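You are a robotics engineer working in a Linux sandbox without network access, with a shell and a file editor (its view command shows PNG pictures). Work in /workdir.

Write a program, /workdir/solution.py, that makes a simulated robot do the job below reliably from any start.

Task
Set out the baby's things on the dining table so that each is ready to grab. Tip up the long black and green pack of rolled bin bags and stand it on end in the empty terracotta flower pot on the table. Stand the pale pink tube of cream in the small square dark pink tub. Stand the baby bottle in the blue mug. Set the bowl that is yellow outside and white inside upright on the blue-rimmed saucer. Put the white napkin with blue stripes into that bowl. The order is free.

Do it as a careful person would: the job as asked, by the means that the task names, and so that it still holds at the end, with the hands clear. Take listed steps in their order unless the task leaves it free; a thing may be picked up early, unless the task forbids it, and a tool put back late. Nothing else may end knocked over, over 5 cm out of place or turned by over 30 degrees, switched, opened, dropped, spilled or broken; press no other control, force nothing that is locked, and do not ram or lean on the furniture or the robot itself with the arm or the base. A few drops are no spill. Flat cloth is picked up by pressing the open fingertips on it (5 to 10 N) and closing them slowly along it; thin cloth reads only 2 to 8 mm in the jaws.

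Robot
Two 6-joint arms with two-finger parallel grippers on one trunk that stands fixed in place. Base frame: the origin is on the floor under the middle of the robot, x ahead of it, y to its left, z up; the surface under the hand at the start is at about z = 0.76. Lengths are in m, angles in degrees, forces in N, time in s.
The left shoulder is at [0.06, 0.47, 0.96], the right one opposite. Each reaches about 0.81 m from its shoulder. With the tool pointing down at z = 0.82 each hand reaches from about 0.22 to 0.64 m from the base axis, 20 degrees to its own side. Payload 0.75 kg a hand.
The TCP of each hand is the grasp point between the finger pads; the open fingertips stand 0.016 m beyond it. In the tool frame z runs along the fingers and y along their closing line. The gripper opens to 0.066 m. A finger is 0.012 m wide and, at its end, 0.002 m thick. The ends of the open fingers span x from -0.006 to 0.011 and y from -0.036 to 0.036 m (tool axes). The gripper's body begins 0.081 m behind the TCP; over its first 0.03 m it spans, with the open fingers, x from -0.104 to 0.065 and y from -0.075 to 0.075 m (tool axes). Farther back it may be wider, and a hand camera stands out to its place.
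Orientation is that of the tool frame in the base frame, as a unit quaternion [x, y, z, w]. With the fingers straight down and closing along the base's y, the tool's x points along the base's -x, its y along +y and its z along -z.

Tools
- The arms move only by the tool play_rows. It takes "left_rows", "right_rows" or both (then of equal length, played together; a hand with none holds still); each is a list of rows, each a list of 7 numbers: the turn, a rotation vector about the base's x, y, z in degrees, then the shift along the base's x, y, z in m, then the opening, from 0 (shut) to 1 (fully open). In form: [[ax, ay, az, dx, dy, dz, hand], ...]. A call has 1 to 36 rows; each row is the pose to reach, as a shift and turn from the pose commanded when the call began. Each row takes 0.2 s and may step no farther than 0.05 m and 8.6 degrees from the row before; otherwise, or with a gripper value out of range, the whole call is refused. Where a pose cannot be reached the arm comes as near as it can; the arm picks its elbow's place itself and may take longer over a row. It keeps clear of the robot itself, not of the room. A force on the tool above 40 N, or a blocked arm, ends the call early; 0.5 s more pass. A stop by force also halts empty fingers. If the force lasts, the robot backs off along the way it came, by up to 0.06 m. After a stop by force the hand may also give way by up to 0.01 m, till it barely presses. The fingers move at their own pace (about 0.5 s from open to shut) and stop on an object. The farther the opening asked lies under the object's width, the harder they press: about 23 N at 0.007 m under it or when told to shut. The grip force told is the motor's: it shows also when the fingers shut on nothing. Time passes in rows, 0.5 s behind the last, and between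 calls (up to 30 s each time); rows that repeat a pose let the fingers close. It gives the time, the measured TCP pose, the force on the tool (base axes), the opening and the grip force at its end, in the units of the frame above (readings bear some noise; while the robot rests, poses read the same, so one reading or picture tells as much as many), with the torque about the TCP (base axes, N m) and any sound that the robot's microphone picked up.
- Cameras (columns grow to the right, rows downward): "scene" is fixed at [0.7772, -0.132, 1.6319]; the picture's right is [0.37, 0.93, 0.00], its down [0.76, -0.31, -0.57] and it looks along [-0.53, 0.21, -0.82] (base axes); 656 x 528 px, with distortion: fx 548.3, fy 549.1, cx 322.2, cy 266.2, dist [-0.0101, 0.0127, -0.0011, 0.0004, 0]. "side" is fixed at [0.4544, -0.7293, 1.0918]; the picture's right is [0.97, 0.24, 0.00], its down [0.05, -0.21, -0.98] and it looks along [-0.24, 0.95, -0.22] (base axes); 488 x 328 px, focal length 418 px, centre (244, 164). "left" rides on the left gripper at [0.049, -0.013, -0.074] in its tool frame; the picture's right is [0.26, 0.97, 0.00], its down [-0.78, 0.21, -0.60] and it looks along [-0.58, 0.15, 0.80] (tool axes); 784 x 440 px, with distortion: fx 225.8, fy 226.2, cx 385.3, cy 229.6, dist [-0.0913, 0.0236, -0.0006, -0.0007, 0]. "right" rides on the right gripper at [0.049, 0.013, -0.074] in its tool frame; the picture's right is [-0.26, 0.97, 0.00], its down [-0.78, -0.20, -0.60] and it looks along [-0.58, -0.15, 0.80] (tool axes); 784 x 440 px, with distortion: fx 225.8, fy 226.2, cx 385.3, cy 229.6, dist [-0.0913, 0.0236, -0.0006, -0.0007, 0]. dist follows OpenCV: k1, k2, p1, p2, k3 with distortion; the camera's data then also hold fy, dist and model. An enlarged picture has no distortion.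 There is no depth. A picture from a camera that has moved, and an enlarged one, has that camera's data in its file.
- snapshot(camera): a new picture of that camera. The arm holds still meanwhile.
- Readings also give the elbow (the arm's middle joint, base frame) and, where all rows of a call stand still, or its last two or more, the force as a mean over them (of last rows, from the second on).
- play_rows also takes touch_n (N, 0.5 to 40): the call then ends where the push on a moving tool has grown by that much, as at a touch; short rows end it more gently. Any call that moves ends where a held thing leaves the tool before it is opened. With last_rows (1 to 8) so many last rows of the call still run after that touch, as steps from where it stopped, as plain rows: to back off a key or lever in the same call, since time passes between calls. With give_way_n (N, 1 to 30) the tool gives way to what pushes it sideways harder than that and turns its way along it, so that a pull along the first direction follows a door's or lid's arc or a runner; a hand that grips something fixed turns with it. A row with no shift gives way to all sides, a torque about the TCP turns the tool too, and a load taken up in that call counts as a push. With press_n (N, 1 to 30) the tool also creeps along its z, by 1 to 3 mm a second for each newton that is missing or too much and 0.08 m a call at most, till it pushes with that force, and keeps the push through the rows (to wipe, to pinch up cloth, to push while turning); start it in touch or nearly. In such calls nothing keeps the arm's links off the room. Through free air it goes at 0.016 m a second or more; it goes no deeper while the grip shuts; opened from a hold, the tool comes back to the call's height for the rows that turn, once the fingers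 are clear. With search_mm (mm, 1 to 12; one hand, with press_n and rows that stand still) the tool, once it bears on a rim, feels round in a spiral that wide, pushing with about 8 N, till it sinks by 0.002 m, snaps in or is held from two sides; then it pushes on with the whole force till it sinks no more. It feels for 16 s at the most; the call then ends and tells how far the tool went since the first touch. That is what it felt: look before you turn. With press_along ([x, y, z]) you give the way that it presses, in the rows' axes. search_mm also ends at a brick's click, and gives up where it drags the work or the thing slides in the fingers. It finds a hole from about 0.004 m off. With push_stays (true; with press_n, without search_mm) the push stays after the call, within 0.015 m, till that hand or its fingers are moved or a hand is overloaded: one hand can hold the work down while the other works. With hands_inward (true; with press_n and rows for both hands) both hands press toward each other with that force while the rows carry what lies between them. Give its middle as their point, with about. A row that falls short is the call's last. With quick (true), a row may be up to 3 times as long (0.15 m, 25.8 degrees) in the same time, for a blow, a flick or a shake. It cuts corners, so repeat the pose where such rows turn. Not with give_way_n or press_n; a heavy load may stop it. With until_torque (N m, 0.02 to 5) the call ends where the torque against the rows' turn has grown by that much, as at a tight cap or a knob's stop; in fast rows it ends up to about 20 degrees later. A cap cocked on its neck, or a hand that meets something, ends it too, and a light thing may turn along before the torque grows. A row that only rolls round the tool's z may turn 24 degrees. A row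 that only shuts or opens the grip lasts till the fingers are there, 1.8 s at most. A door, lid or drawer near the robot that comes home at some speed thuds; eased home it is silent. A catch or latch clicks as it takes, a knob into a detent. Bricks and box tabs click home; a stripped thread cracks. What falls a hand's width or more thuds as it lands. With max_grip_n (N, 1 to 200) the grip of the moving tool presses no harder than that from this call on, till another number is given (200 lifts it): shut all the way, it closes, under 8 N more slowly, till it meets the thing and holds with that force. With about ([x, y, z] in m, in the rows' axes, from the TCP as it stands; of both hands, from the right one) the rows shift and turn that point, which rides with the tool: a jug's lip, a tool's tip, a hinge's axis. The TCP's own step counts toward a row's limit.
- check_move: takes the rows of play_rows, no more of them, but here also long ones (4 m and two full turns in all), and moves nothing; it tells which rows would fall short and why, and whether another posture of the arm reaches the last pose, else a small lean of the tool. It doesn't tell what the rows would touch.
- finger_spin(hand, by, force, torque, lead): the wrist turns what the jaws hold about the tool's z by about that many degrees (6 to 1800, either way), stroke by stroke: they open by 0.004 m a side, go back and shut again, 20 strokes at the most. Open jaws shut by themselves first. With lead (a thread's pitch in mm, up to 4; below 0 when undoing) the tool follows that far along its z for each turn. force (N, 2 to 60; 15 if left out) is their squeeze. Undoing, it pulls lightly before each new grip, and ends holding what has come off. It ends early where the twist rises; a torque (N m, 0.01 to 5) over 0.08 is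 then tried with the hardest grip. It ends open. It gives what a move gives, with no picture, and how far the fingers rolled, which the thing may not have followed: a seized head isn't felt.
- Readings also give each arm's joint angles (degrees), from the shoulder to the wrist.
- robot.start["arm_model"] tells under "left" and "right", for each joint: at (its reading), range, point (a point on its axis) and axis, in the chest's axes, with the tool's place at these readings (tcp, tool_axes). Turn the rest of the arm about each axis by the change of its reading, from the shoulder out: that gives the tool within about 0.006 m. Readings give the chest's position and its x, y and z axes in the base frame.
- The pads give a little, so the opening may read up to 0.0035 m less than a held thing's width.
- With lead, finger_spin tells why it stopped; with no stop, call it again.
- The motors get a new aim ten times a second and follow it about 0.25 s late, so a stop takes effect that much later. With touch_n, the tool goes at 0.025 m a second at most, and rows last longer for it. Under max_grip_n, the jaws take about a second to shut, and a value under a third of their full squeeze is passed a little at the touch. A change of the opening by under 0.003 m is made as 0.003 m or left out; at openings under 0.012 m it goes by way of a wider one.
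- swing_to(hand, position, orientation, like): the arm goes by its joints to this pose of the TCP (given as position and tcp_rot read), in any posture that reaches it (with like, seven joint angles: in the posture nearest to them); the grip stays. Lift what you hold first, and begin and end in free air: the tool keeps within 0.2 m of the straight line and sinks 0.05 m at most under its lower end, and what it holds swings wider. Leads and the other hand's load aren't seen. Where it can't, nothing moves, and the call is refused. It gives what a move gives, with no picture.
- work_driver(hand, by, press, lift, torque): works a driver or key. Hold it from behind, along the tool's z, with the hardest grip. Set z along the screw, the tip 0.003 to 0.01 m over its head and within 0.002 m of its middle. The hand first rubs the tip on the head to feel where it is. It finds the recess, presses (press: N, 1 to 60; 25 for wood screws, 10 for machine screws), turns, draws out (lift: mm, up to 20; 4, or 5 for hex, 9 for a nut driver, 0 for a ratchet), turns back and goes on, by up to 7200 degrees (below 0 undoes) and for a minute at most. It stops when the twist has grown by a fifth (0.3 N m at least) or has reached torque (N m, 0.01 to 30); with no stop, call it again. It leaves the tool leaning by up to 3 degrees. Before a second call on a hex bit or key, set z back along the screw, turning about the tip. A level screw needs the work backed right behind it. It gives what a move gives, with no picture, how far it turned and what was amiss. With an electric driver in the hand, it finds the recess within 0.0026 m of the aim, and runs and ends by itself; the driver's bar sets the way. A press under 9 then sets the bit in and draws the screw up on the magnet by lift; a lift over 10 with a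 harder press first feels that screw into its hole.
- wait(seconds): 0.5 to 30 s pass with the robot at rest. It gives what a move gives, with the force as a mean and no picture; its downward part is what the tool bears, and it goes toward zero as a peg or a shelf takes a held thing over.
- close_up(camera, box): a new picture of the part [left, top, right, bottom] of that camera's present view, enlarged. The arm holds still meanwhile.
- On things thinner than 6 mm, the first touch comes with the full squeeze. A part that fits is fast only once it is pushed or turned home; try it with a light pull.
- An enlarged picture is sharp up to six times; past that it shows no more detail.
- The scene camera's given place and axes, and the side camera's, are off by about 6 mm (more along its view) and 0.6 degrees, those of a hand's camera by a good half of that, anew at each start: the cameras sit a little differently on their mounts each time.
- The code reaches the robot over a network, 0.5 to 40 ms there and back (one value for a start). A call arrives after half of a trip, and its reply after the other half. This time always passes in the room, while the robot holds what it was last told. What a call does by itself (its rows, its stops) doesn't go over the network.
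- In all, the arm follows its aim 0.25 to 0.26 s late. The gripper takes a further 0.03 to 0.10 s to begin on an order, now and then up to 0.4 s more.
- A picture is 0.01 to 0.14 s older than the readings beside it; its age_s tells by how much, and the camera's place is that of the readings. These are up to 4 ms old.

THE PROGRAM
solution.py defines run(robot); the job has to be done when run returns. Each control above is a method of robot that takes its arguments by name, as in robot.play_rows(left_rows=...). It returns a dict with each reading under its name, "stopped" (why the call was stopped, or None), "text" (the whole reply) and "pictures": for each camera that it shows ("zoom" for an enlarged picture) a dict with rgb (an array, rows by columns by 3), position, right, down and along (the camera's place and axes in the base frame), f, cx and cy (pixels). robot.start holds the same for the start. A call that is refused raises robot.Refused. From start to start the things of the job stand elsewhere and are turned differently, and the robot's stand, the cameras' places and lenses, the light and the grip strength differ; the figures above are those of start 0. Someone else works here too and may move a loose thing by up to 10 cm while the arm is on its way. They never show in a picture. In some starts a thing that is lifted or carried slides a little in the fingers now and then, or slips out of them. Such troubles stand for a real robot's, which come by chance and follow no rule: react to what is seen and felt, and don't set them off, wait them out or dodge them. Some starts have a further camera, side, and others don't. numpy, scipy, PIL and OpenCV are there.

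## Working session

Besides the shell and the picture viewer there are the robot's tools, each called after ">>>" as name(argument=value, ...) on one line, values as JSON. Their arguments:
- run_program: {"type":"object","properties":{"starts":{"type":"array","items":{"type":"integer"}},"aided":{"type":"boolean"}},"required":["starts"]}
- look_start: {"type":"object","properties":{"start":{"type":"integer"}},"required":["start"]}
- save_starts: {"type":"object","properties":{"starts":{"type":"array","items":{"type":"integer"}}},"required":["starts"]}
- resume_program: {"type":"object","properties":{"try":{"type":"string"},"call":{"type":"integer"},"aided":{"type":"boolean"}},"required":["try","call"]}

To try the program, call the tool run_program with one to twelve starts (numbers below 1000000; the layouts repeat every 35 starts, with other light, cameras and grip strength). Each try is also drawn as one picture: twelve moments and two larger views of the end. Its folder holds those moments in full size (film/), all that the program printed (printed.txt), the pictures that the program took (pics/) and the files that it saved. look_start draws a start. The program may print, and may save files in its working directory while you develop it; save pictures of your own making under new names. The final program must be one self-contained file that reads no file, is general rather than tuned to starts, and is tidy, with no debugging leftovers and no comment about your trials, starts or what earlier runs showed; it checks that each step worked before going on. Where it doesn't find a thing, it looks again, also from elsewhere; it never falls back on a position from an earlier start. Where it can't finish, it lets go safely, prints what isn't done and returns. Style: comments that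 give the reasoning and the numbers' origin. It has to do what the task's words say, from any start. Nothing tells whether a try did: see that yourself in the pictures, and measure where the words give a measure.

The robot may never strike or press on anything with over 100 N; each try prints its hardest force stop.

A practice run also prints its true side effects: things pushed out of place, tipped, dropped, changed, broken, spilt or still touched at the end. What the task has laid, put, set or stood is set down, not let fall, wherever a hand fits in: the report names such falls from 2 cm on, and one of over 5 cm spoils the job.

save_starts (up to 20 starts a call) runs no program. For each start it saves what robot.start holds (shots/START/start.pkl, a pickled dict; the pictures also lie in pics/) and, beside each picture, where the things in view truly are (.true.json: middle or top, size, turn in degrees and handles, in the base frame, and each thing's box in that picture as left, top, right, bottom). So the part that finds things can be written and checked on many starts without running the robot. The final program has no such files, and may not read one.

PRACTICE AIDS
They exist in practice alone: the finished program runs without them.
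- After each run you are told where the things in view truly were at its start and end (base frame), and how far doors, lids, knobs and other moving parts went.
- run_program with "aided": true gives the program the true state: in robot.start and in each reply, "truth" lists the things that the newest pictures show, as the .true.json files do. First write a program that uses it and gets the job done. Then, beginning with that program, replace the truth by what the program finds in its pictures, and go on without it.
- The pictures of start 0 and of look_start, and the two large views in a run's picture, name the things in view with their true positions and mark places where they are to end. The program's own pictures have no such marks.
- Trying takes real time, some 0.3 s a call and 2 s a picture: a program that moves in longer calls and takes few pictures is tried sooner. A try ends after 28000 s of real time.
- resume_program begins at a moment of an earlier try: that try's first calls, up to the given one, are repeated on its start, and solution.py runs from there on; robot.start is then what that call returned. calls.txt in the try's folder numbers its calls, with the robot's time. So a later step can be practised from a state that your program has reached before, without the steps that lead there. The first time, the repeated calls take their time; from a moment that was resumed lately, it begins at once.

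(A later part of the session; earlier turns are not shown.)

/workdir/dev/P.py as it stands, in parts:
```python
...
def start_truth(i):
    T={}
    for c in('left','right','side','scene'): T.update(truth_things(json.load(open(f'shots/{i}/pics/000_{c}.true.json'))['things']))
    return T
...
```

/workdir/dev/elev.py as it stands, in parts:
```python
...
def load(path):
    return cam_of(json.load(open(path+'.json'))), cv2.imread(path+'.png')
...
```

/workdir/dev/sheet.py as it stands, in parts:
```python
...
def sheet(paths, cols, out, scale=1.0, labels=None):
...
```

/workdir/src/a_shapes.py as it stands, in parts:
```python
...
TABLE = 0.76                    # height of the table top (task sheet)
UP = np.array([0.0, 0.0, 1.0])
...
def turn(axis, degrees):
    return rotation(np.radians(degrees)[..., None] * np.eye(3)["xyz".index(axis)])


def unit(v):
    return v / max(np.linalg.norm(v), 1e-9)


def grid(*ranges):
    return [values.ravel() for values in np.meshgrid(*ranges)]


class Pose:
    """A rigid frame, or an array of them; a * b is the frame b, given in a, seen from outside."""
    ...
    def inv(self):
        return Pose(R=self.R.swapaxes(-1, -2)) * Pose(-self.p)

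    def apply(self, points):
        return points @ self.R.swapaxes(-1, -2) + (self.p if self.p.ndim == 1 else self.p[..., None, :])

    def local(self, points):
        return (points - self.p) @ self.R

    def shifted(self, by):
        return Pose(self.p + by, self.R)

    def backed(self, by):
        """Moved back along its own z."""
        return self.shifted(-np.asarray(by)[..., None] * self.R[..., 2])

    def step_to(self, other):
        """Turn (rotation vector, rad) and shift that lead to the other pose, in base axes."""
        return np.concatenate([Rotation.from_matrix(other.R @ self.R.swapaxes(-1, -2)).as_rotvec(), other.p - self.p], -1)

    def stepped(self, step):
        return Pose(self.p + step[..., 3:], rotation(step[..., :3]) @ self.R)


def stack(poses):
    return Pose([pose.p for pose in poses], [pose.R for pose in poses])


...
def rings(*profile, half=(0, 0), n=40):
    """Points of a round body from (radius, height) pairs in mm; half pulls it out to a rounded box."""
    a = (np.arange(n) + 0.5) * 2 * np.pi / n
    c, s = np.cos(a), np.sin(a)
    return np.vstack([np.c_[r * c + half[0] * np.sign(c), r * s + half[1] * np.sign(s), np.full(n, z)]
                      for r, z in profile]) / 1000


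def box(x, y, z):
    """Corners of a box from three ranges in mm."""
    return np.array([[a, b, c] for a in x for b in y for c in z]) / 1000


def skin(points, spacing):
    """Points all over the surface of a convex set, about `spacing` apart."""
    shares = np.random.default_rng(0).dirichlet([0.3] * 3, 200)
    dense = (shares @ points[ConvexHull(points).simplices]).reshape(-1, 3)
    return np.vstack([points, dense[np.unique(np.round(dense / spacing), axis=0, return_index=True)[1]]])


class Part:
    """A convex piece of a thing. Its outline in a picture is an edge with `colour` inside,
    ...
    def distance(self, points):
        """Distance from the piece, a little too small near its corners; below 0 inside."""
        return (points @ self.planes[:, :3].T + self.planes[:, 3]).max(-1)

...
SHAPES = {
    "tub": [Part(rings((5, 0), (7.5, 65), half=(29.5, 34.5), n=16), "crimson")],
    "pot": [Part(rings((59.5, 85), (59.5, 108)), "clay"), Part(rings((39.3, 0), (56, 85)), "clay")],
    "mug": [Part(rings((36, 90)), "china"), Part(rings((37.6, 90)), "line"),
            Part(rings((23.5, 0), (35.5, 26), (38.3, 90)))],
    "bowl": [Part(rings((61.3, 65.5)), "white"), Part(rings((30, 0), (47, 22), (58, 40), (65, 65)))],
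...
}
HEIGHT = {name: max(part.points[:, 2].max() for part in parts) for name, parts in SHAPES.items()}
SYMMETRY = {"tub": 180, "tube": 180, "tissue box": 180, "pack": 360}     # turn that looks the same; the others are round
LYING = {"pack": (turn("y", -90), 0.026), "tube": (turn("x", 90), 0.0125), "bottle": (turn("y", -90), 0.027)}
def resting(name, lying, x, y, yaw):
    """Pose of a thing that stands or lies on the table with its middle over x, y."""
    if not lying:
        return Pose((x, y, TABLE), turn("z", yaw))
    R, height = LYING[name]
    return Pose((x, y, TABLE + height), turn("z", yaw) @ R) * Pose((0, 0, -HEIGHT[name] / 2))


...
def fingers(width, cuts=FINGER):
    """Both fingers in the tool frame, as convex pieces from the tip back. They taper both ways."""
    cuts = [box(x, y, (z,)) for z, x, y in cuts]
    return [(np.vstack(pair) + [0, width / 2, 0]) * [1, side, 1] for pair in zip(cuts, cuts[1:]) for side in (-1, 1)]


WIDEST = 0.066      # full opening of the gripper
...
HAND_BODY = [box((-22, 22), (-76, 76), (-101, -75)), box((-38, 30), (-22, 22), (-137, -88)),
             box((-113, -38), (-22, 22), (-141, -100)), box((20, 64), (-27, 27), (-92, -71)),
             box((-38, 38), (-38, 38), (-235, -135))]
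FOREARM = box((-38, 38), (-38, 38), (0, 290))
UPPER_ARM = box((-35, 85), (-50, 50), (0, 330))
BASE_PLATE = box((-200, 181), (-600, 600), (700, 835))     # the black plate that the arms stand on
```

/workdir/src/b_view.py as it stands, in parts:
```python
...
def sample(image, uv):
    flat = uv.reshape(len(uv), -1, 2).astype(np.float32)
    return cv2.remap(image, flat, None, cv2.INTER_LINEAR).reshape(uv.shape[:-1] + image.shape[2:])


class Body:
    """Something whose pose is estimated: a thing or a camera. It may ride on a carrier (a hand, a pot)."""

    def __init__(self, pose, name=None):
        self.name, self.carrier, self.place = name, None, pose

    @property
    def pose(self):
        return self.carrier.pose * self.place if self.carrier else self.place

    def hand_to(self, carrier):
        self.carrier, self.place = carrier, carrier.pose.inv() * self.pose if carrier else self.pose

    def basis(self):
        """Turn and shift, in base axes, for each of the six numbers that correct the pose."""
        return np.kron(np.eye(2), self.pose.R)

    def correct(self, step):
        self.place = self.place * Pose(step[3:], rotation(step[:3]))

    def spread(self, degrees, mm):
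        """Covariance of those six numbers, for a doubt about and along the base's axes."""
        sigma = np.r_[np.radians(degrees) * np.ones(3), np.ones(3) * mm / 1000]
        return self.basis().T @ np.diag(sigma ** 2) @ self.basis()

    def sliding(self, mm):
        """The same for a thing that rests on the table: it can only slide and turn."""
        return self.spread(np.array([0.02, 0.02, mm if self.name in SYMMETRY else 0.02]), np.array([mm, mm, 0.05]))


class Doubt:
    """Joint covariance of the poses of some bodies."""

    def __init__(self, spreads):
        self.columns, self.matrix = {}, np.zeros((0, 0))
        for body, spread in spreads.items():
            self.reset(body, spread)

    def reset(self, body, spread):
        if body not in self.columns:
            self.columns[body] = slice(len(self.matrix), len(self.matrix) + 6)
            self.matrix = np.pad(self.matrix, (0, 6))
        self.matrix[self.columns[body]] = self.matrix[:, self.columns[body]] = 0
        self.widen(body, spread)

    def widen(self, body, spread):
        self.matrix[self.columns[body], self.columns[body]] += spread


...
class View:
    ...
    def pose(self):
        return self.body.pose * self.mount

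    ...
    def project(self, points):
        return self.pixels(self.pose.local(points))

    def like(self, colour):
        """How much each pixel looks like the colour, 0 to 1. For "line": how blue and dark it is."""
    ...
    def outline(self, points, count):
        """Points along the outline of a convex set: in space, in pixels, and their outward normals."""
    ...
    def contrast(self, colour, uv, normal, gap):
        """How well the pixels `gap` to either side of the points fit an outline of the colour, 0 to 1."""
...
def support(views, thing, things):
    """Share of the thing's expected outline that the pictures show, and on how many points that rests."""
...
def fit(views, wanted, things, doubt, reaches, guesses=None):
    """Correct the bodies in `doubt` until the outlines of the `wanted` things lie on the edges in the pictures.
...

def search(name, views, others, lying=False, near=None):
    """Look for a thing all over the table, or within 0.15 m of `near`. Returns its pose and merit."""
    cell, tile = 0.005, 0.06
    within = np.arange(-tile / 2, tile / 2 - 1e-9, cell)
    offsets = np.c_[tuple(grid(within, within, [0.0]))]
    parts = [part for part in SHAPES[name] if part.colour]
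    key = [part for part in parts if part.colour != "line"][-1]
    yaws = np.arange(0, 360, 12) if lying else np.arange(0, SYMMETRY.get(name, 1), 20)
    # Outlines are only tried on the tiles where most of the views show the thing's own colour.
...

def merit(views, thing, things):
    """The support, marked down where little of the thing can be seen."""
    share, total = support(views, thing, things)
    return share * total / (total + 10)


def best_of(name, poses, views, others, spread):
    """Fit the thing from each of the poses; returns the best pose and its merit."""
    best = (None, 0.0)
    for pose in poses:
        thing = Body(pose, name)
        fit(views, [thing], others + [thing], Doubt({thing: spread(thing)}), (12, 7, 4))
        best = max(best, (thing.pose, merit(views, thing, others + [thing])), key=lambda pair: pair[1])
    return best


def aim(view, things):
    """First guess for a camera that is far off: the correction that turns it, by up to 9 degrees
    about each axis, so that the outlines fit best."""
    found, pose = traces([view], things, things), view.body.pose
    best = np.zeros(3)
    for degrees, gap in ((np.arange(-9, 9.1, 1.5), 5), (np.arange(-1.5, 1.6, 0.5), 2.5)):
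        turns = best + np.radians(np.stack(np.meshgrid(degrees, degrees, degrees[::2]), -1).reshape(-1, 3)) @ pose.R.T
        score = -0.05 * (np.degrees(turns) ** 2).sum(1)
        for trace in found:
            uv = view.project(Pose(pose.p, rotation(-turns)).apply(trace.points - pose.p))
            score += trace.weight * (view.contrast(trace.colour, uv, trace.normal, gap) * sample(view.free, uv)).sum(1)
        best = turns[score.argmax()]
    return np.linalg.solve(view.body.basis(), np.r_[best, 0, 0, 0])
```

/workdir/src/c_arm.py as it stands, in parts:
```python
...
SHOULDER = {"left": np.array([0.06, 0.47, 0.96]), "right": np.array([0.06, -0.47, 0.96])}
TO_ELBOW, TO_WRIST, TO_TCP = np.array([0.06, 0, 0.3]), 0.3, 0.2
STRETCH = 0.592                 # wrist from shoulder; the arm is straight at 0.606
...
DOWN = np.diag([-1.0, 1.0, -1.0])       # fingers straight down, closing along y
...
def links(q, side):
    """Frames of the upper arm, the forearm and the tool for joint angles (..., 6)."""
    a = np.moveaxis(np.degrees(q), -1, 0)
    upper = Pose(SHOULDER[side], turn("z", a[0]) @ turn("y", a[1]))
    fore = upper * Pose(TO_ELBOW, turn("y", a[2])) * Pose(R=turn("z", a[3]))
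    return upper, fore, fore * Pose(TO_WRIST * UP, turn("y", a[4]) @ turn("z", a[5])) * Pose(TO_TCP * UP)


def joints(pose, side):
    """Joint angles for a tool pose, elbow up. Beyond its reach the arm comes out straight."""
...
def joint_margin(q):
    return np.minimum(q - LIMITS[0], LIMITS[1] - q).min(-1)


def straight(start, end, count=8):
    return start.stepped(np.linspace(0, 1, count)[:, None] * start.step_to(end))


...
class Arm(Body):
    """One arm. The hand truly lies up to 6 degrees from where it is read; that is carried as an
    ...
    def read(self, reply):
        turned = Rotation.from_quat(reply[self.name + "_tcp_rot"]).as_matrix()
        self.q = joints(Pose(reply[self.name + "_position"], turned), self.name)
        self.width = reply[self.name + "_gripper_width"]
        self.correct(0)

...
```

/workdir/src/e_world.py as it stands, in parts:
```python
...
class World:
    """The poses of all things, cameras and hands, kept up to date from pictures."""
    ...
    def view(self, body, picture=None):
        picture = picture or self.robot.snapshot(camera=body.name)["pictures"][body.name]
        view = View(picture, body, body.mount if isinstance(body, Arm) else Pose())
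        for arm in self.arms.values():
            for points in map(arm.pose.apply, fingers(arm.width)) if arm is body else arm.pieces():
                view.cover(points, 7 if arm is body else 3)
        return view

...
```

```bash
cd /workdir && cat > dev/f2.py <<'EOF'
import sys; sys.path.insert(0,'dev')
from P import *
for r in sys.argv[1:]:
    D=pickle.load(open(f'runs/{r}/dbg.pkl','rb'))
    for n,q0,l0,want,l1,q1,w in D['moves']:
        print(n[0],'q',np.degrees(q1[1:3]).round(0),'dq',np.degrees(want-q0)[[0,1,2,4]].round(1),'dlead',np.degrees(l1-l0)[[0,1,2,4]].round(1),'err',np.degrees(q1-want).round(1))
EOF
python3 dev/f2.py 007_start12 | head -40; python3 - <<'EOF'
import pickle,numpy as np
P=np.array([[pickle.load(open(f'/workdir/shots/{i}/start.pkl','rb'))[s+'_position'] for s in('left','right')] for i in range(40)])
print(P.min(0),P.max(0))
EOF
```

```text
r q [-21. 111.] dq [  1.8 -50.   63.1 -14.3] dlead [ 0.2 -0.7  0.5  0.3] err [-0.9 -0.  -1.4  1.   1.4 -0.6]
l q [29. 84.] dq [-25.3  26.9   9.1 -48.9] dlead [-0.2  0.7  0.5 -0.3] err [ 0.6  0.2 -0.6 -2.7  0.7  2.5]
l q [33. 82.] dq [ 0.6  4.1 -2.  -3.1] dlead [ 0.3  0.  -1.   0. ] err [-0.1 -0.1  0.  -0.   0.1 -0. ]
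l q [38. 80.] dq [ 1.3  4.4 -2.3 -2.3] dlead [0. 0. 0. 0.] err [ 0.1 -0.1  0.5  0.4 -0.4 -0.5]
l q [36. 78.] dq [ 0.  -2.6 -1.6  3.6] dlead [ 0.  -1.4  0.   0.6] err [-0.   1.2 -0.1 -0.2  0.4  0.1]
l q [39. 59.] dq [ 12.7   2.7 -17.7  20.3] dlead [ 0.   1.4  1.  -0.6] err [-0.6  0.  -1.3  0.9  1.1 -0.4]
l q [44. 63.] dq [ 0.2  4.8  3.2 -5.8] dlead [0. 0. 0. 0.] err [ 0.2 -0.3  0.6  0.2 -0.2 -0.1]
l q [46. 64.] dq [-0.1  2.4  0.5 -2.3] dlead [-0.3  0.   0.   0. ] err [-0.3 -0.2  0.2  0.1  0.1 -0.1]
l q [42. 64.] dq [-3.  -5.9  0.7  6. ] dlead [ 0.  -1.4 -0.4  0.6] err [ 0.2  1.7 -0.8 -0.   0.9  0.3]
l q [-16. 104.] dq [ -1.8 -61.2  46.9  20.5] dlead [0.  0.  0.4 0. ] err [-1.4  3.  -6.5  2.1  6.5 -2.4]
r q [ 10. 101.] dq [ -5.4  30.6 -10.3 -20.5] dlead [-0.3  1.4  0.  -0.6] err [-0.4  0.2  0.2  0.7  0.8 -0.9]
r q [ 11. 106.] dq [ 1.   1.1  4.6 -6.4] dlead [0.3 0.  0.  0. ] err [ 0.3  0.1 -0.1  0.2  0.   0.4]
r q [ 11. 106.] dq [-0.3 -0.1  0.1 -0. ] dlead [-0.3 -0.7  0.   0. ] err [-0.3  0.1  0.1 -0.1 -0.3 -0.6]
r q [ 14. 108.] dq [-0.2  2.7  2.4 -5.1] dlead [0.  0.7 0.  0. ] err [ 0.1 -0.2 -0.2 -0.   0.7  0.2]
r q [ 14. 109.] dq [-0.1  0.2  0.2 -0.7] dlead [0. 0. 0. 0.] err [-0.1 -0.2  0.5  0.1 -0.6  0.1]
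r q [ 12. 106.] dq [ 0.  -2.7 -2.5  5.2] dlead [ 0.  -1.4 -1.   0.6] err [-0.1  1.  -0.3  0.3  0.3 -0.4]
r q [27. 67.] dq [-12.   14.  -38.7  23.3] dlead [-0.   1.2  1.  -0.6] err [-0.1  0.4 -0.7  0.5 -0.   0. ]
r q [26. 70.] dq [-0.6 -1.2  3.6 -1.8] dlead [ 0.  -1.2  0.   0. ] err [-0.   0.9 -0.3  0.1 -0.  -0.3]
r q [26. 70.] dq [ 0.  -0.9  0.3  0. ] dlead [0. 0. 0. 0.] err [-0.   0.4 -0.2 -0.  -0.   0. ]
r q [26. 81.] dq [  0.1   2.3   9.5 -11.9] dlead [ 0.3  1.4  0.  -0. ] err [ 0.2 -1.9  1.3 -0.2 -0.2  0.6]
r q [29. 82.] dq [-0.1  3.6  1.2 -4.3] dlead [-0.3  0.   0.   0. ] err [-0.  -0.8  0.1  0.1  0.1 -0.1]
r q [27. 76.] dq [ 0.9 -3.6 -5.8  9.4] dlead [ 0.3 -1.4 -1.   0.6] err [ 0.2  1.  -0.7  0.2  0.4 -0.5]
r q [-18. 108.] dq [ 18.8 -47.   36.   11.7] dlead [0. 0. 1. 0.] err [ 0.8  1.8 -3.9 -1.3  4.5  1.2]
l q [  7. 143.] dq [ 41.2  23.7  38.6 -60.9] dlead [ 0.   1.4  0.  -0.6] err [ 0.4 -0.3  0.3  1.   1.2 -0.8]
l q [ 13. 141.] dq [-3.5  6.3 -1.7 -2.8] dlead [ 0.  0. -1.  0.] err [ 0.1  0.1  0.2 -0.9 -0.3  0.8]
l q [ 14. 141.] dq [-0.1 -0.1 -0.2  0.3] dlead [ 0.  -0.7  0.   0.6] err [-0.   0.3 -0.5  0.9  0.4 -0.8]
l q [ 19. 140.] dq [-3.1  6.  -1.6 -1.5] dlead [ 0.   0.7  0.  -0.6] err [ 0.2 -0.2  0.5 -1.  -0.1  1.5]
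l q [ 20. 139.] dq [-0.2  0.2 -0.5  0.1] dlead [0.  0.  0.  0.6] err [ 0.1  0.1  0.  -0.4  0.2  0.4]
l q [ 14. 139.] dq [-0.  -6.5 -0.   0.5] dlead [ 0.  -1.4  0.   0. ] err [ 0.   0.4  0.  -0.3 -0.   0. ]
l q [ -4. 133.] dq [-29.4   8.3 -63.7  57.5] dlead [ 0.2  0.7  0.5 -0.3] err [ 29.3 -26.1  58.3 -96.8 -47.6   8.4]
[[ 0.2598  0.1291  1.012 ]
 [ 0.2676 -0.115   1.0056]] [[ 0.453   0.367   1.1417]
 [ 0.3548 -0.0017  1.0868]]
```

```bash
cd /workdir && cat > dev/n1.py <<'EOF'
import sys; sys.path.insert(0,'dev')
from P import *; from sheet import sheet
class R: pass
W={}
for i in range(40):
    r=R(); r.start=pickle.load(open(f'shots/{i}/start.pkl','rb')); w=World(r)
    W[i]=({n:(t.pose.p,t.pose.R) for n,t in w.things.items()},[(c.pose.p,c.pose.R) for c in w.cameras],{s:(a.offset,a.mount.p,a.mount.R) for s,a in w.arms.items()})
pickle.dump(W,open('view/worlds.pkl','wb'))
EOF
python3 dev/n1.py; cat >> dev/P.py <<'EOF'
class _R: pass
def saved_world(i):
    things,cams,arms=pickle.load(open('view/worlds.pkl','rb'))[i]
    r=_R(); r.start=pickle.load(open(f'shots/{i}/start.pkl','rb')); w=World.__new__(World); w.robot=r
    w.things={n:Body(Pose(*v),n) for n,v in things.items()}; w.cameras=[Body(Pose(*v),n) for n,v in zip(('scene','side'),cams)]
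    w.arms={s:Arm(r,s) for s in arms}
    for s,a in w.arms.items(): a.correct(arms[s][0]); a.mount=Pose(*arms[s][1:])
    return w,[w.view(b,r.start['pictures'][b.name]) for b in w.cameras+list(w.arms.values())]
EOF
cat > dev/n2.py <<'EOF'
import sys; sys.path.insert(0,'dev')
from P import *; from sheet import sheet
ims=[]
for i in (0,3,9,14,17,21,26,30):
    w,views=saved_world(i)
    X,Y=np.meshgrid(np.arange(.28,.64,.0015),np.arange(.56,.2,-.0015)); P=np.dstack([X,Y,0*X+TABLE+.004])
    for v in (views[0],views[2]):
        ims.append(sample(v.rgb,v.project(P))[...,::-1].clip(0,255).astype(np.uint8))
sheet(ims,6,'view/s1.png',1.2)
EOF
python3 dev/n2.py; python3 -c "
import json
for t in json.load(open('/workdir/shots/0/pics/000_scene.true.json'))['things']:
    if 'napkin' in t['name']: print(t)"
```

```text
{'name': 'napkin', 'centre': [0.431, 0.421, 0.762], 'corners': [[0.524, 0.36, 0.77], [0.524, 0.47, 0.771], [0.347, 0.47, 0.761], [0.347, 0.36, 0.761]], 'top_z': 0.776, 'own_corners': [[0.347, 0.47, 0.76], [0.347, 0.47, 0.761], [0.346, 0.469, 0.761], [0.347, 0.47, 0.761]], 'lies_open': 0.28, 'box': [485, 258, 593, 351]}
```

View /workdir/view/s1.png

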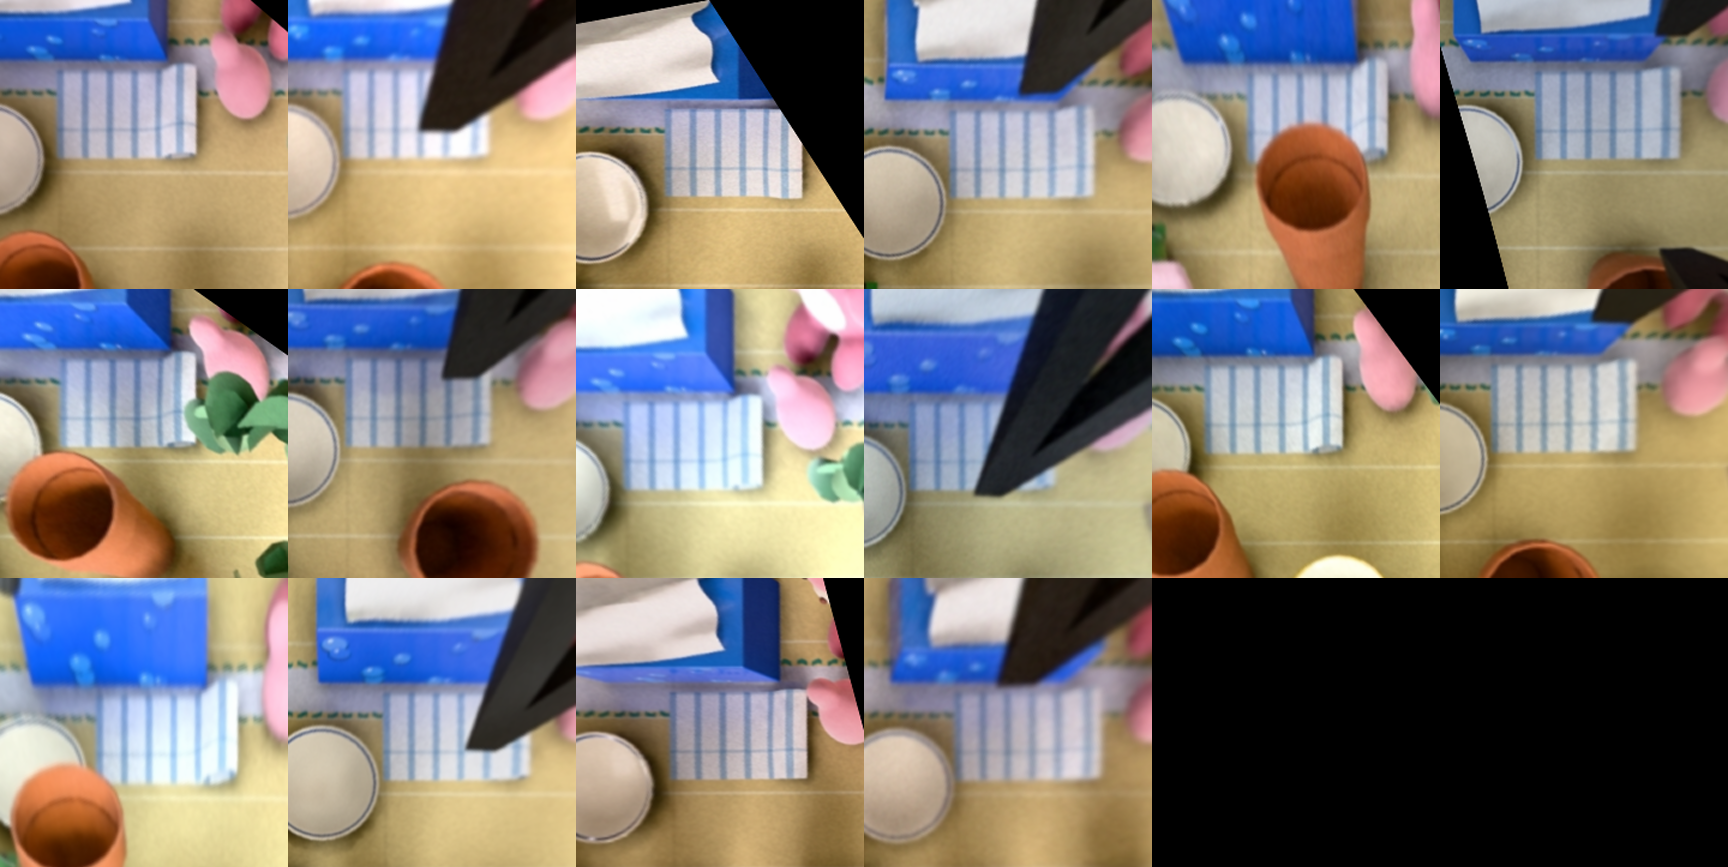

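```bash
cd /workdir && cat > dev/n3.py <<'EOF'
import sys; sys.path.insert(0,'dev')
from P import *; from sheet import sheet
ims=[]
for i in (0,14):
    w,views=saved_world(i)
    for v in views[:3]:
        im=v.rgb[...,::-1].clip(0,255).astype(np.uint8).copy()
        for x in (.6,.7,.8):
            for u in v.project(np.array([[x,y,TABLE] for y in np.arange(-.2,.61,.1)])): cv2.circle(im,tuple(u.astype(int).clip(-999,999).tolist()),2,(0,0,255) if x==.7 else (255,0,0),-1)
        ims.append(im)
sheet(ims,3,'view/s1.png',.8)
print(set(t['name'] for i in range(40) for c in('scene','side','left','right') for t in json.load(open(f'shots/{i}/pics/000_{c}.true.json'))['things']))
for i in range(0,35,5): print([(t['centre'],t.get('size')) for t in json.load(open(f'shots/{i}/pics/000_left.true.json'))['things'] if t['name'][:3] in('pom','nap')])
EOF
python3 dev/n3.py
```

```text
{'hand cream tube', 'baby bottle', 'tissue', 'charm magnet', 'pompom toy', 'roll of bin bags', 'napkin', 'tea mug', 'breakfast bowl', 'flower pot', 'sponge caddy', 'tissue box', 'pink caddy', 'saucer'}
[([0.431, 0.421, 0.762], None)]
[([0.431, 0.371, 0.762], None), ([0.584, 0.391, 0.79], None)]
[([0.431, 0.421, 0.762], None), ([0.584, 0.441, 0.79], None)]
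[([0.431, 0.421, 0.762], None), ([0.584, 0.441, 0.79], None)]
[([0.431, 0.421, 0.762], None)]
[([0.481, 0.371, 0.762], None)]
[([0.481, 0.371, 0.762], None)]
```

View /workdir/view/s1.png

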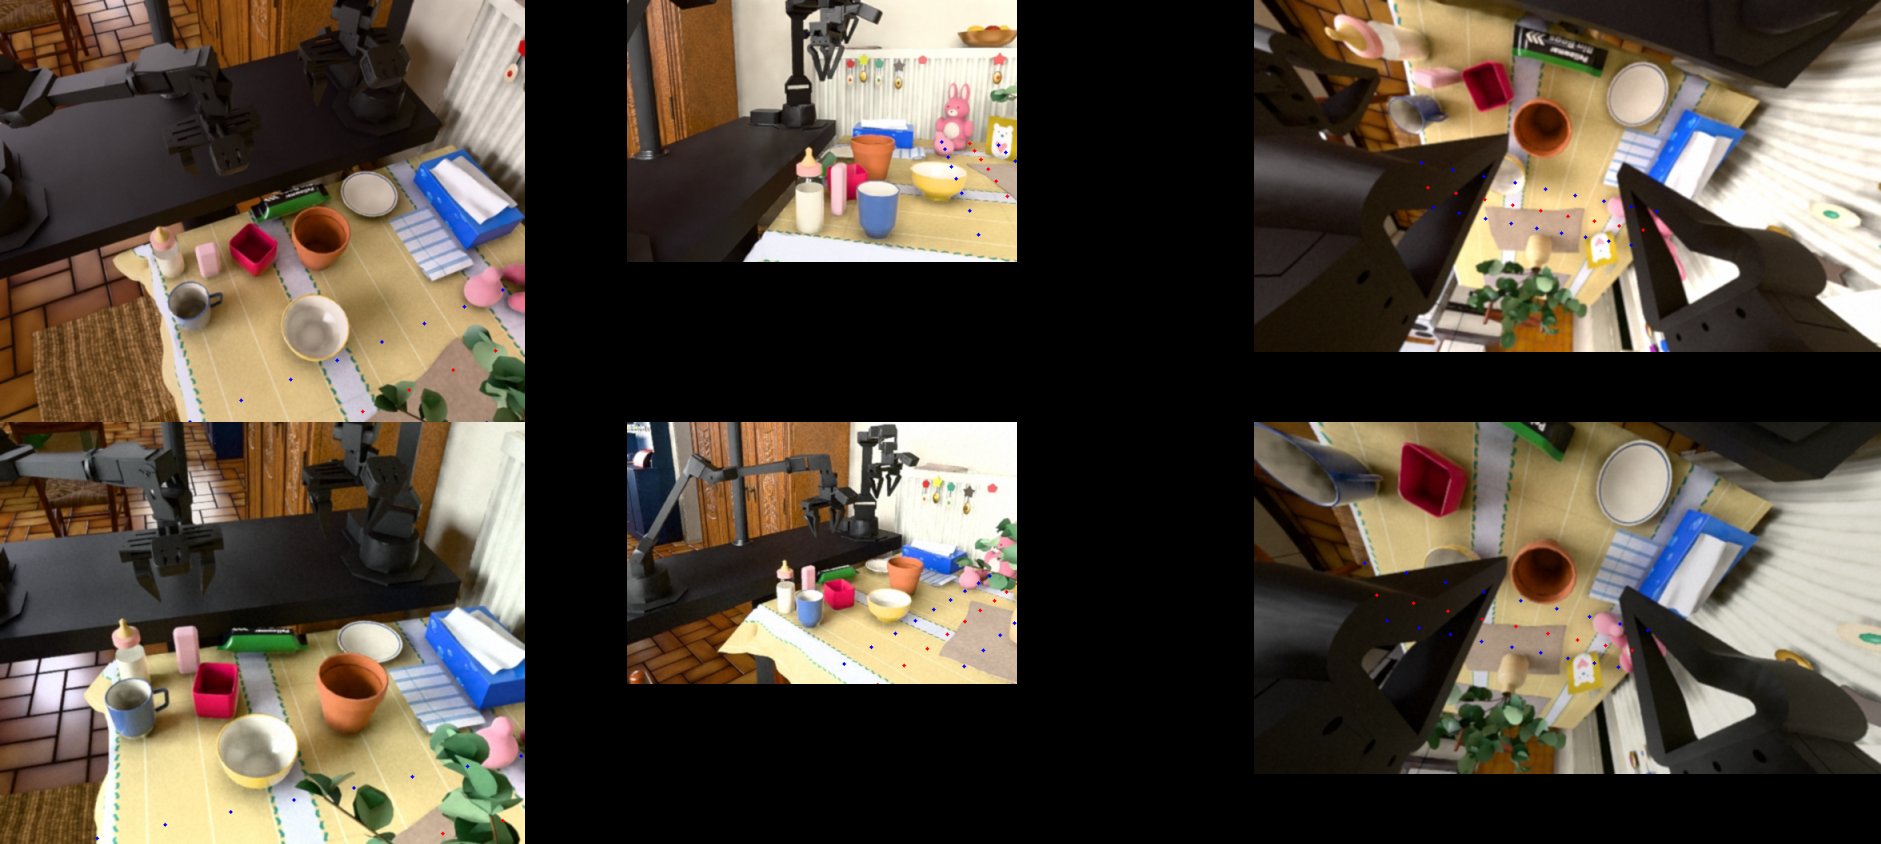

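```bash
cd /workdir && rm -rf src_v0 && cp -r src src_v0 && python3 - <<'EOF'
s=open('src/b_view.py').read()

# --- Body: leeway by state
a=s.index('    def spread(self, degrees, mm):'); b=s.index('class Doubt:')
s=s[:a]+'''    @property
    def lying(self):
        return abs(self.pose.R[2, 2]) < 0.5

    def spread(self, degrees, mm):
        """Covariance of those six numbers, for a doubt about and along the base's axes."""
        sigma = np.r_[np.radians(degrees) * np.ones(3), np.ones(3) * mm / 1000]
        return self.basis().T @ np.diag(sigma ** 2) @ self.basis()

    def leeway(self, mm):
        """The same for a move of about `mm`, in the ways that are open to a thing where it is."""
        if isinstance(self.carrier, Arm):       # between the pads it mostly swings about the closing line
            link = np.kron(np.eye(2), self.place.R.T)
            link[3:, :3] = self.place.R.T @ np.cross(self.place.p, np.eye(3))
            sigma = mm * np.r_[np.radians([0.8, 2, 0.8]), 0.001, 0.0004, 0.001]
            return link @ np.diag(sigma ** 2) @ link.T
        if self.carrier:
            return self.spread(mm, mm)
        yaw = mm if self.lying or self.name in SYMMETRY else 0.02       # on the table it slides, turns or rolls
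        roll = np.radians(mm) * (self.lying and self.name == "pack")
        return self.spread(np.array([0.02, 0.02, yaw]), np.array([mm, mm, 0.05])) + np.diag([0, 0, roll ** 2, 0, 0, 0])


'''+s[b:]

a=s.index('def search('); b=s.index('def aim(')
s=s[:a]+'''def merit(views, thing, things):
    """The support, marked down where little of the thing can be seen."""
    share, total = support(views, thing, things)
    return share * total / (total + 10)


CELL = 0.005        # step of the searches


def square(half):
    """Level shifts that fill a square."""
    within = np.arange(-half, half - 1e-9, CELL)
    return np.c_[tuple(grid(within, within, [0.0]))]


def rough_fit(name, poses, offsets, views):
    """Try each of the poses with each of the offsets. Returns the best score and its pose."""
    scores = np.zeros((len(poses.p), len(offsets)))
    for view in views:
        gap = 1.5 + CELL * view.f[0] / max(np.linalg.norm(poses.p.mean(0) - view.pose.p), 0.15)
        for part in SHAPES[name]:
            if part.colour:
                points, _, normal = map(np.array, zip(*(view.outline(each, 20) for each in poses.apply(part.points))))
                uv = view.project(points[:, None] + offsets[:, None])
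                scores += (view.contrast(part.colour, uv, normal[:, None], gap) * sample(view.free, uv)).sum(2)
    pose, offset = np.unravel_index(scores.argmax(), scores.shape)
    return scores.max(), poses[pose].shifted(offsets[offset])


def on_table(name, views, lying, near=None):
    """The likeliest poses of a thing anywhere on the table, or within 0.15 m of `near`."""
    tile = 0.06
    offsets = square(tile / 2)
    key = [part for part in SHAPES[name] if part.colour not in (None, "line")][-1]
    yaws = np.arange(0, 360, 12) if lying else np.arange(0, SYMMETRY.get(name, 1), 20)
    # Outlines are only tried on the tiles where most of the views show the thing's own colour.
    tiles = np.c_[tuple(grid(np.arange(0.23, 0.76, tile), np.arange(-0.27, 0.6, tile)))]
    if near is not None:
        tiles = tiles[np.linalg.norm(tiles - near[:2], axis=1) < 0.15]
    height = TABLE + (LYING[name][1] if lying else key.middle[2])
    spots = np.c_[tiles, np.full(len(tiles), height)][:, None] + 1.5 * offsets
    shown = sum(sample(view.like(key.colour), view.project(spots)) for view in views) if len(tiles) else spots[..., 0]
    promise = np.sort(shown, axis=1)[:, -6:].mean(1)
    tiles = tiles[np.argsort(-promise)[:min((promise > 0.5).sum(), 360 // len(yaws))]]
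    peaks = [rough_fit(name, resting(name, lying, x, y, yaws), offsets, views) for x, y in tiles]
    return [pose for _, pose in sorted(peaks, key=lambda peak: -peak[0])[:4]]


def best_of(name, poses, carrier, views, others):
    """Fit the thing from each of the poses; returns the best merit and the thing as it was fitted."""
    best = (0.0, None)
    for pose in poses:
        thing = Body(pose, name)
        thing.hand_to(carrier)
        fit(views, [thing], others + [thing], Doubt({thing: thing.leeway(6 if carrier else 15)}), (12, 7, 4))
        best = max(best, (merit(views, thing, others + [thing]), thing), key=lambda pair: pair[0])
    return best


'''+s[b:]
open('src/b_view.py','w').write(s)

s=open('src/a_shapes.py').read()
s=s.replace('''HEIGHT = {name''','''HEIGHT = {name''')
open('src/a_shapes.py','w').write(s)
EOF
cat > src/d_plan.py <<'EOF'


# ----------------------------------------------------------------- planning

# Room to keep free beyond the shapes above: the mug's handle, whichever way it points, and the bottle's neck.
KEEP_OFF = {"mug": [Part(rings((50, 18), (70, 38), (70, 60), (52, 77), n=16))], "bottle": [Part(rings((27, 80), (24, 120), n=16))]}
BODY_SKIN = np.vstack([skin(points, 0.02) for points in HAND_BODY])
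FOREARM_SKIN = skin(FOREARM, 0.025)
SKINS = {name: np.vstack([skin(part.points, 0.015) for part in parts if part.planes is not None])
         for name, parts in SHAPES.items()}

# For each thing: where it goes, the height of its foot there, and its grip force in N.
JOBS = {"tube": ("tub", 0.004, 12), "bottle": ("mug", 0.011, 20), "pack": ("pot", 0.007, 30), "bowl": ("saucer", 0.010, 30)}
STAND_OFF = 0.06        # the hand comes and leaves along its fingers by this much
LIFT = 0.03
YAWS = np.arange(0, 360, 10)


def hand_skin(width):
    return np.vstack([BODY_SKIN] + [skin(points, 0.012) for points in fingers(width)])


def unease(clearance):
    """Cost of passing this near to something; places are known to some 3 mm."""
    return 20 * np.exp(-np.maximum(clearance, -0.005) / 0.008) + 100 * (clearance < 0.002)


class Room:
    """Distance to the nearest obstacle, up to FAR, on a grid over the table."""
    CELL, FAR = 0.004, 0.044
    LOW, SIZE = np.array([0.0, -0.4, 0.75]), np.array([190, 270, 70])

    def __init__(self, things):
        axes = [(low + self.CELL * np.arange(n)).astype(np.float32) for low, n in zip(self.LOW, self.SIZE)]
        x, y, z = np.meshgrid(*axes, indexing="ij", sparse=True)
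        plate = np.hypot(np.maximum(x - PLATE_EDGE[0], 0), np.maximum(z - PLATE_EDGE[1], 0))
        # The far side of the table is taken by a plant and, toward the wall on the left, by soft toys.
        beyond = np.minimum(np.minimum(0.72 - x, 0.65 - y), np.maximum(0.61 - x, 0.38 - y))
        # The table's height is known exactly, so a third of the usual distance will do there.
        self.grid = np.minimum(np.minimum(plate, 3 * (z - TABLE)), np.minimum(beyond, self.FAR))
        for thing in things:
            for part in SHAPES[thing.name] + KEEP_OFF.get(thing.name, []):
                if part.planes is not None:
                    corners = thing.pose.apply(part.points)
                    region = tuple(map(slice, self.cell(corners.min(0) - self.FAR), self.cell(corners.max(0) + self.FAR)))
                    points = np.stack(np.meshgrid(*(a[r] for a, r in zip(axes, region)), indexing="ij"), -1)
                    self.grid[region] = np.minimum(self.grid[region], part.distance(thing.pose.local(points)))

    def cell(self, points):
        return np.clip(((points - self.LOW) / self.CELL + 0.5).astype(int), 0, self.SIZE - 1)

    def clearance(self, poses, points):
        return self.grid[tuple(np.moveaxis(self.cell(poses.apply(points)), -1, 0))].min(-1)

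    def cost(self, side, poses, points):
        """Cost of each of an array of tool poses: infinite out of reach; high near obstacles, near joint
        limits, and with the forearm rolled, where the wrist's play makes the hand's pose less sure."""
        q = joints(poses, side)
        margin = joint_margin(q)
        cost = np.full(len(q), np.inf)
        for some in np.array_split(np.flatnonzero(margin > 0), 1 + len(q) // 500):
            clear = np.minimum(self.clearance(poses[some], points), self.clearance(links(q[some], side)[1], FOREARM_SKIN))
            cost[some] = unease(clear) + 2 * np.exp(-margin[some] / np.radians(6)) + 0.7 * abs(q[some, 3])
        return cost

    def visit_cost(self, side, tools, points, rise):
        """Cost of coming to the tool poses along the fingers and of rising from them, or the other way round."""
        cost = self.cost(side, tools, points)
        some = np.flatnonzero(cost < np.inf)
        for by in (STAND_OFF / 2, STAND_OFF):
            cost[some] = np.maximum(cost[some], self.cost(side, tools[some].backed(by), points))
        cost[some] += self.cost(side, tools[some].shifted(rise * UP), points)
        return cost


def footings(thing):
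    """Frames with the origin at the end that is to be the foot and z toward the other end; x is up
    where the thing lies. Only the pack may stand on either end."""
    own = thing.pose
    ends = [own, own * Pose(HEIGHT[thing.name] * UP, turn("x", 180))]
    if not thing.lying:
        return [min(ends, key=lambda end: end.p[2])]
    return [end * Pose(R=turn("z", np.degrees(np.arctan2(end.R[2, 1], end.R[2, 0]))))
            for end in ends[:1 + (thing.name == "pack")]]


def grip_poses(height, around, tilt, flip=0):
    """Tool poses on a thing's axis. At tilt 0 the fingers point to the foot, at 90 square across the axis."""
    return Pose(height[:, None] * UP, turn("z", around) @ turn("y", tilt) @ DOWN @ turn("z", flip))


# The pack is held on the full roll, far enough up to keep the fingers over the pot's rim and its end
# clear of the palm; the bottle by its collar; the tube near its top.
GRIP_HEIGHTS = {"pack": [0.133, 0.143], "bottle": [0.124], "tube": [0.092]}


def grips(name, lying):
    """Ways to hold a thing, in the frame of its footing: the tool poses as it is taken and as it is
    carried, the cost of each, and the opening to come with."""
    tilts = np.arange(-90, 91, 7.5)
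    if name == "bowl":      # the wall 9 mm under the rim, where it leans out by 16 degrees
        around, tilt, flip = grid(YAWS, tilts[abs(tilts) < 55], [0, 180])
        wall = Pose(R=turn("z", around)) * Pose((0, 0.061, 0.056), turn("x", -16))
        poses = wall * grip_poses(0 * tilt, 0, tilt, flip)
        return poses, poses, (tilt / 25) ** 2, np.full(len(tilt), 0.036)
    if lying:
        # Held near one end, a lying thing swings down between the pads as that end is raised.
        # The camera had best be on the side from which it sees that (flip 0).
        around, tilt, last, flip, height = grid(np.arange(-20, 21, 10), tilts[tilts > 35], [30, 45], [0, 180], GRIP_HEIGHTS[name])
        back = max(0.024 - LYING[name][1], 0)       # keeps the fingertips off the table
        taken, held = (grip_poses(height, around, each, flip).backed(back) for each in (tilt, np.minimum(tilt, last)))
        cost, width = (around / 15) ** 2 + flip / 60 + ((tilt - last) / 45) ** 2, np.full(len(tilt), WIDEST)
    else:
        around, tilt, height = grid(np.arange(0, 360, 15 if name == "bottle" else 90), tilts, GRIP_HEIGHTS[name])
        taken = held = grip_poses(height, around, tilt)
        across = (name == "tube") & (around % 180 == 0)     # across its thickness the tube has twice the play
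        cost, width = (tilt / 50) ** 2 + 2.0 * ~across, np.where(across, 0.056, WIDEST)
    for poses in (taken, held):
        cost = cost + unease(np.min([part.distance(poses.apply(BODY_SKIN)).min(-1) for part in SHAPES[name][:2]], 0)) / 2
    return taken, held, cost, width


def tipping(thing, footing, taken, held):
    """Tool poses that stand a lying thing up. Its foot stays on the table and bears the weight while
    it swings in the fingers; that swing is over at 65 degrees, before gravity's lever gets short."""
    angles = np.arange(0, 91, 10)
    turned = footing * Pose(R=turn("y", angles))
    lowest = turned.apply(footing.local(thing.pose.apply(SKINS[thing.name])))[..., 2].min(1)
    turned = turned.shifted((lowest[0] - lowest + 0.015 * (angles / 90) ** 2)[:, None] * UP)
    return turned * taken.stepped(np.minimum(angles / 65, 1)[:, None] * taken.step_to(held))


def hover_height(name):
    """Height above its seat at which the thing's foot clears the rim by 20 mm."""
    return HEIGHT[JOBS[name][0]] - JOBS[name][1] + 0.02


def seat(name, holder, yaw):
    return holder.pose * Pose(JOBS[name][1] * UP, turn("z", yaw))


class Plan:
    """One way to take a thing: the arm and its opening, the thing's footing (in its own frame), and the
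    tool's pose on that footing as the thing is taken and as it is carried."""

    def __init__(self, cost=np.inf, side=None, width=None, footing=None, taken=None, held=None):
        self.cost, self.side, self.width = cost, side, width
        self.footing, self.taken, self.held = footing, taken, held

    def grasp(self, thing):
        return thing.pose * self.footing * self.taken


def taking_costs(thing, room, choices, failed=()):
    """For each arm, footing and opening, the cost of all the grips; those like a failed plan's cost more."""
    taken, _, own_cost, widths = choices
    for side in SHOULDER:
        for footing in footings(thing):
            for width in np.unique(widths):
                these = np.flatnonzero((widths == width) & (own_cost < 20))
                tools = footing * taken[these]
                cost = own_cost[these] + room.visit_cost(side, tools, hand_skin(width), LIFT)
                for plan in failed:
                    cost += 4 * (plan.side == side) * (abs(tools.R - plan.grasp(thing).R).max((1, 2)) < 0.25)
                order = np.argsort(cost)
                yield side, footing, width, these[order], cost[order]


def plan_move(thing, holder, room, failed=()):
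    """The cheapest way to take the thing and to set it into its holder."""
    name, best = thing.name, Plan()
    taken, held, _, _ = choices = grips(name, thing.lying)
    for side, footing, width, these, cost in taking_costs(thing, room, choices, failed):
        points = hand_skin(width)
        for k, so_far in zip(these[:60], cost):
            if so_far + 1 >= best.cost:
                break
            path = tipping(thing, footing, taken[k], held[k]) if thing.lying else stack([footing * taken[k]] * 2)
            placed = seat(name, holder, YAWS) * held[k]
            swing = abs(joints(placed, side) - joints(path[-1], side)).max(1)
            placing = (room.visit_cost(side, placed, points, hover_height(name)) + 0.5 * swing).min()
            total = so_far + thing.lying * room.cost(side, path[1:], points).max() + placing
            if total < best.cost:
                best = Plan(total, side, width, thing.pose.inv() * footing, taken[k], held[k])
    return best


def plan_drag(pack, room, failed=()):
    """Close to the base plate there is no room for the fingers to go deep round the lying pack. A
    shallow, slanting pinch is enough to draw it out. Returns that pinch and the best shift."""
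    around, tilt, flip, height, back = grid(np.arange(-40, 41, 5), [60, 75, 90], [0, 180], [0.105, 0.125, 0.145], [0.008, 0.012])
    pinches = grip_poses(height, around, tilt, flip).backed(back)
    best = Plan()
    choices = pinches, pinches, (around / 30) ** 2 + 200 * back + 20 * height, np.full(len(back), 0.06)
    for side, footing, width, these, cost in taking_costs(pack, room, choices, failed):
        if cost[0] < best.cost:
            best = Plan(cost[0], side, width, pack.pose.inv() * footing, pinches[these[0]])
    if best.side is None:
        return best, None
    choices, body = grips("pack", True), SKINS["pack"][pack.pose.apply(SKINS["pack"])[:, 2] > TABLE + 0.015]

    def outlook(shift):
        moved = Body(pack.pose.shifted(shift), "pack")
        later = min(cost[0] for *_, cost in taking_costs(moved, room, choices))
        hand = room.cost(best.side, stack([best.grasp(moved)]), hand_skin(0.05))[0]
        return later + hand + unease(room.clearance(moved.pose, body))

    return best, min(turn("z", np.arange(0, 360, 45)) @ [0.03, 0, 0], key=outlook)


def within_reach(poses, side):
    """The poses, drawn level toward the shoulder as far as the arm's length asks."""
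    wrist = poses.backed(TO_TCP).p - SHOULDER[side]
    allowed = np.sqrt(np.maximum(STRETCH ** 2 - wrist[..., 2:] ** 2, 1e-4))
    return poses.shifted(wrist * [1, 1, 0] * np.minimum(allowed / np.linalg.norm(wrist[..., :2], axis=-1, keepdims=True) - 1, 0))


def plan_route(side, start, end, room, points):
    """A path up, across and down: the lowest and shortest that keeps the points (tool frame) clear.

    The hand turns as it would with all joints running evenly, so no joint meets its limit on the way."""
    s = np.linspace(0, 1, 30)[:, None]
    turned = links(joints(start, side) * (1 - s) + joints(end, side) * s, side)[2].R
    aside = np.sin(np.pi * s) * unit(np.cross(UP, end.p - start.p))
    best = (np.inf, None)
    for bulge in (0, 0.05, -0.05, 0.1, -0.1, 0.15, -0.15):
        level = Pose(start.p * (1 - s) + end.p * s + bulge * aside, turned)
        lowest = level.apply(points)[..., 2:].min(1)
        for floor in TABLE + np.arange(0.035, 0.26, 0.02):
            across = within_reach(level.shifted(np.maximum(floor - lowest, 0) * UP), side)
            path = stack([*straight(start, across[0])[:-1], *across, *straight(across[-1], end)[1:]])
            lengths = np.linalg.norm(np.diff(path.p, axis=0), axis=1)
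            cost = np.minimum(room.cost(side, path, points), 1000)[1:]
            jump = abs(np.diff(joints(path, side), axis=0)).max()
            total = (cost * (lengths + 0.002)).sum() / 0.05 + 8 * lengths.sum() + 1000 * (jump > 0.6)
            best = min(best, (total, path), key=lambda pair: pair[0])
    return best
EOF
python3 - <<'EOF'
s=open('/workdir/src/a_shapes.py').read()
s=s.replace('''BASE_PLATE = box((-200, 181), (-600, 600), (700, 835))     # the black plate that the arms stand on''','''PLATE_EDGE = (0.181, 0.835)     # x and z of the front edge of the black plate that the arms stand on''')
open('/workdir/src/a_shapes.py','w').write(s)
EOF
cat > dev/p1.py <<'EOF'
import sys; sys.path.insert(0,'dev')
from P import *
def tl(R): return np.degrees(np.arccos(-R[2,2]))
def show(n,p,t):
    if not p.side: return ' | %s NONE'%n
    tool=p.grasp(t); s=' | %s %s %5.1f tilt %2d'%(n,p.side[0],p.cost,tl(tool.R))
    if n=='pack': s+=' roll %d h %d q4 %d'%(np.degrees(np.arcsin(tool.R[2,1])),p.taken.p[2]*1000,np.degrees(joints(tool,p.side)[3]))+(' last %d flip %d'%(tl(p.held.R),p.held.R[2,0]<0) if p.held else '')
    return s
for i in ([int(a) for a in sys.argv[2:]] or range(35)):
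    T=start_truth(i); s='%2d'%i; t0=time.time()
    for n in sys.argv[1].split(','):
        h=T[JOBS[n][0]]; room=Room([t for t in T.values() if t is not T[n]]); p=plan_move(T[n],h,room); s+=show(n,p,T[n])
        if n=='pack' and p.cost>25:
            d,sh=plan_drag(T[n],room); s+=' DRAG'+show(n,d,T[n])+' '+str((sh*1000).round()); T[n].place=T[n].pose.shifted(sh); s+=show(n,plan_move(T[n],h,room),T[n])
        T[n].place=seat(n,h,0)
    print(s,'%.1fs'%(time.time()-t0))
EOF
python3 dev/p1.py tube,bottle,pack,bowl | cut -c1-330
```

```text
 0 | tube l   6.6 tilt 29 | bottle r   3.1 tilt  0 | pack l 166.2 tilt 29 roll 19 h 143 q4 -5 last 45 flip 0 DRAG | pack l  13.3 tilt 41 roll 30 h 151 q4 -56 [21. 21.  0.] | pack l  21.8 tilt  7 roll 0 h 143 q4 -11 last 29 flip 0 | bowl l   2.6 tilt 15 4.8s
 1 | tube l   6.3 tilt  0 | bottle r   3.1 tilt  0 | pack l 165.3 tilt 24 roll 19 h 143 q4 -9 last 30 flip 0 DRAG | pack l  17.1 tilt 21 roll -14 h 148 q4 -5 [21. 21.  0.] | pack l 167.8 tilt 30 roll 0 h 143 q4 11 last 45 flip 0 | bowl l   2.7 tilt 15 5.3s
 2 | tube l   5.2 tilt  7 | bottle r   3.7 tilt 15 | pack l 170.0 tilt 35 roll -19 h 143 q4 -63 last 30 flip 0 DRAG | pack l  15.2 tilt 38 roll 25 h 149 q4 -58 [21. 21.  0.] | pack l  24.2 tilt 31 roll -10 h 143 q4 -67 last 29 flip 0 | bowl l   2.4 tilt 16 4.9s
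 3 | tube r   8.7 tilt 15 | bottle r   3.0 tilt  0 | pack l  31.0 tilt 31 roll 10 h 143 q4 18 last 29 flip 1 DRAG | pack l   7.6 tilt 30 roll -5 h 149 q4 -63 [-21. -21.   0.] | pack l  13.7 tilt 15 roll 0 h 143 q4 5 last 45 flip 0 | bowl l   3.4 tilt 17 5.1s
 4 | tube l   7.1 tilt  0 | bottle r   3.1 tilt  0 | pack l  35.1 tilt 38 roll -9 h 143 q4 -76 last 29 flip 0 DRAG | pack l  14.1 tilt 30 roll -5 h 149 q4 -66 [21. 21.  0.] | pack l  23.7 tilt 45 roll 0 h 143 q4 -92 last 29 flip 0 | bowl l   2.3 tilt 15 5.3s
 5 | tube l   5.2 tilt  7 | bottle r   3.0 tilt  0 | pack l 365.5 tilt  9 roll 10 h 143 q4 16 last 29 flip 0 DRAG | pack l  21.5 tilt 38 roll -25 h 151 q4 -60 [21. 21.  0.] | pack l 154.3 tilt 22 roll 0 h 143 q4 -51 last 29 flip 0 | bowl l   2.6 tilt 15 5.9s/workdir/dev/p1.py:3: RuntimeWarning: invalid value encountered in arccos
  def tl(R): return np.degrees(np.arccos(-R[2,2]))
Traceback (most recent call last):
  File "/workdir/dev/p1.py", line 12, in <module>
    h=T[JOBS[n][0]]; room=Room([t for t in T.values() if t is not T[n]]); p=plan_move(T[n],h,room); s+=show(n,p,T[n])
                                                                                                       ~~~~^^^^^^^^^^
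  File "/workdir/dev/p1.py", line 6, in show
    tool=p.grasp(t); s=' | %s %s %5.1f tilt %2d'%(n,p.side[0],p.cost,tl(tool.R))
                       ~~~~~~~~~~~~~~~~~~~~~~~~~^~~~~~~~~~~~~~~~~~~~~~~~~~~~~~~~
ValueError: cannot convert float NaN to integer
```

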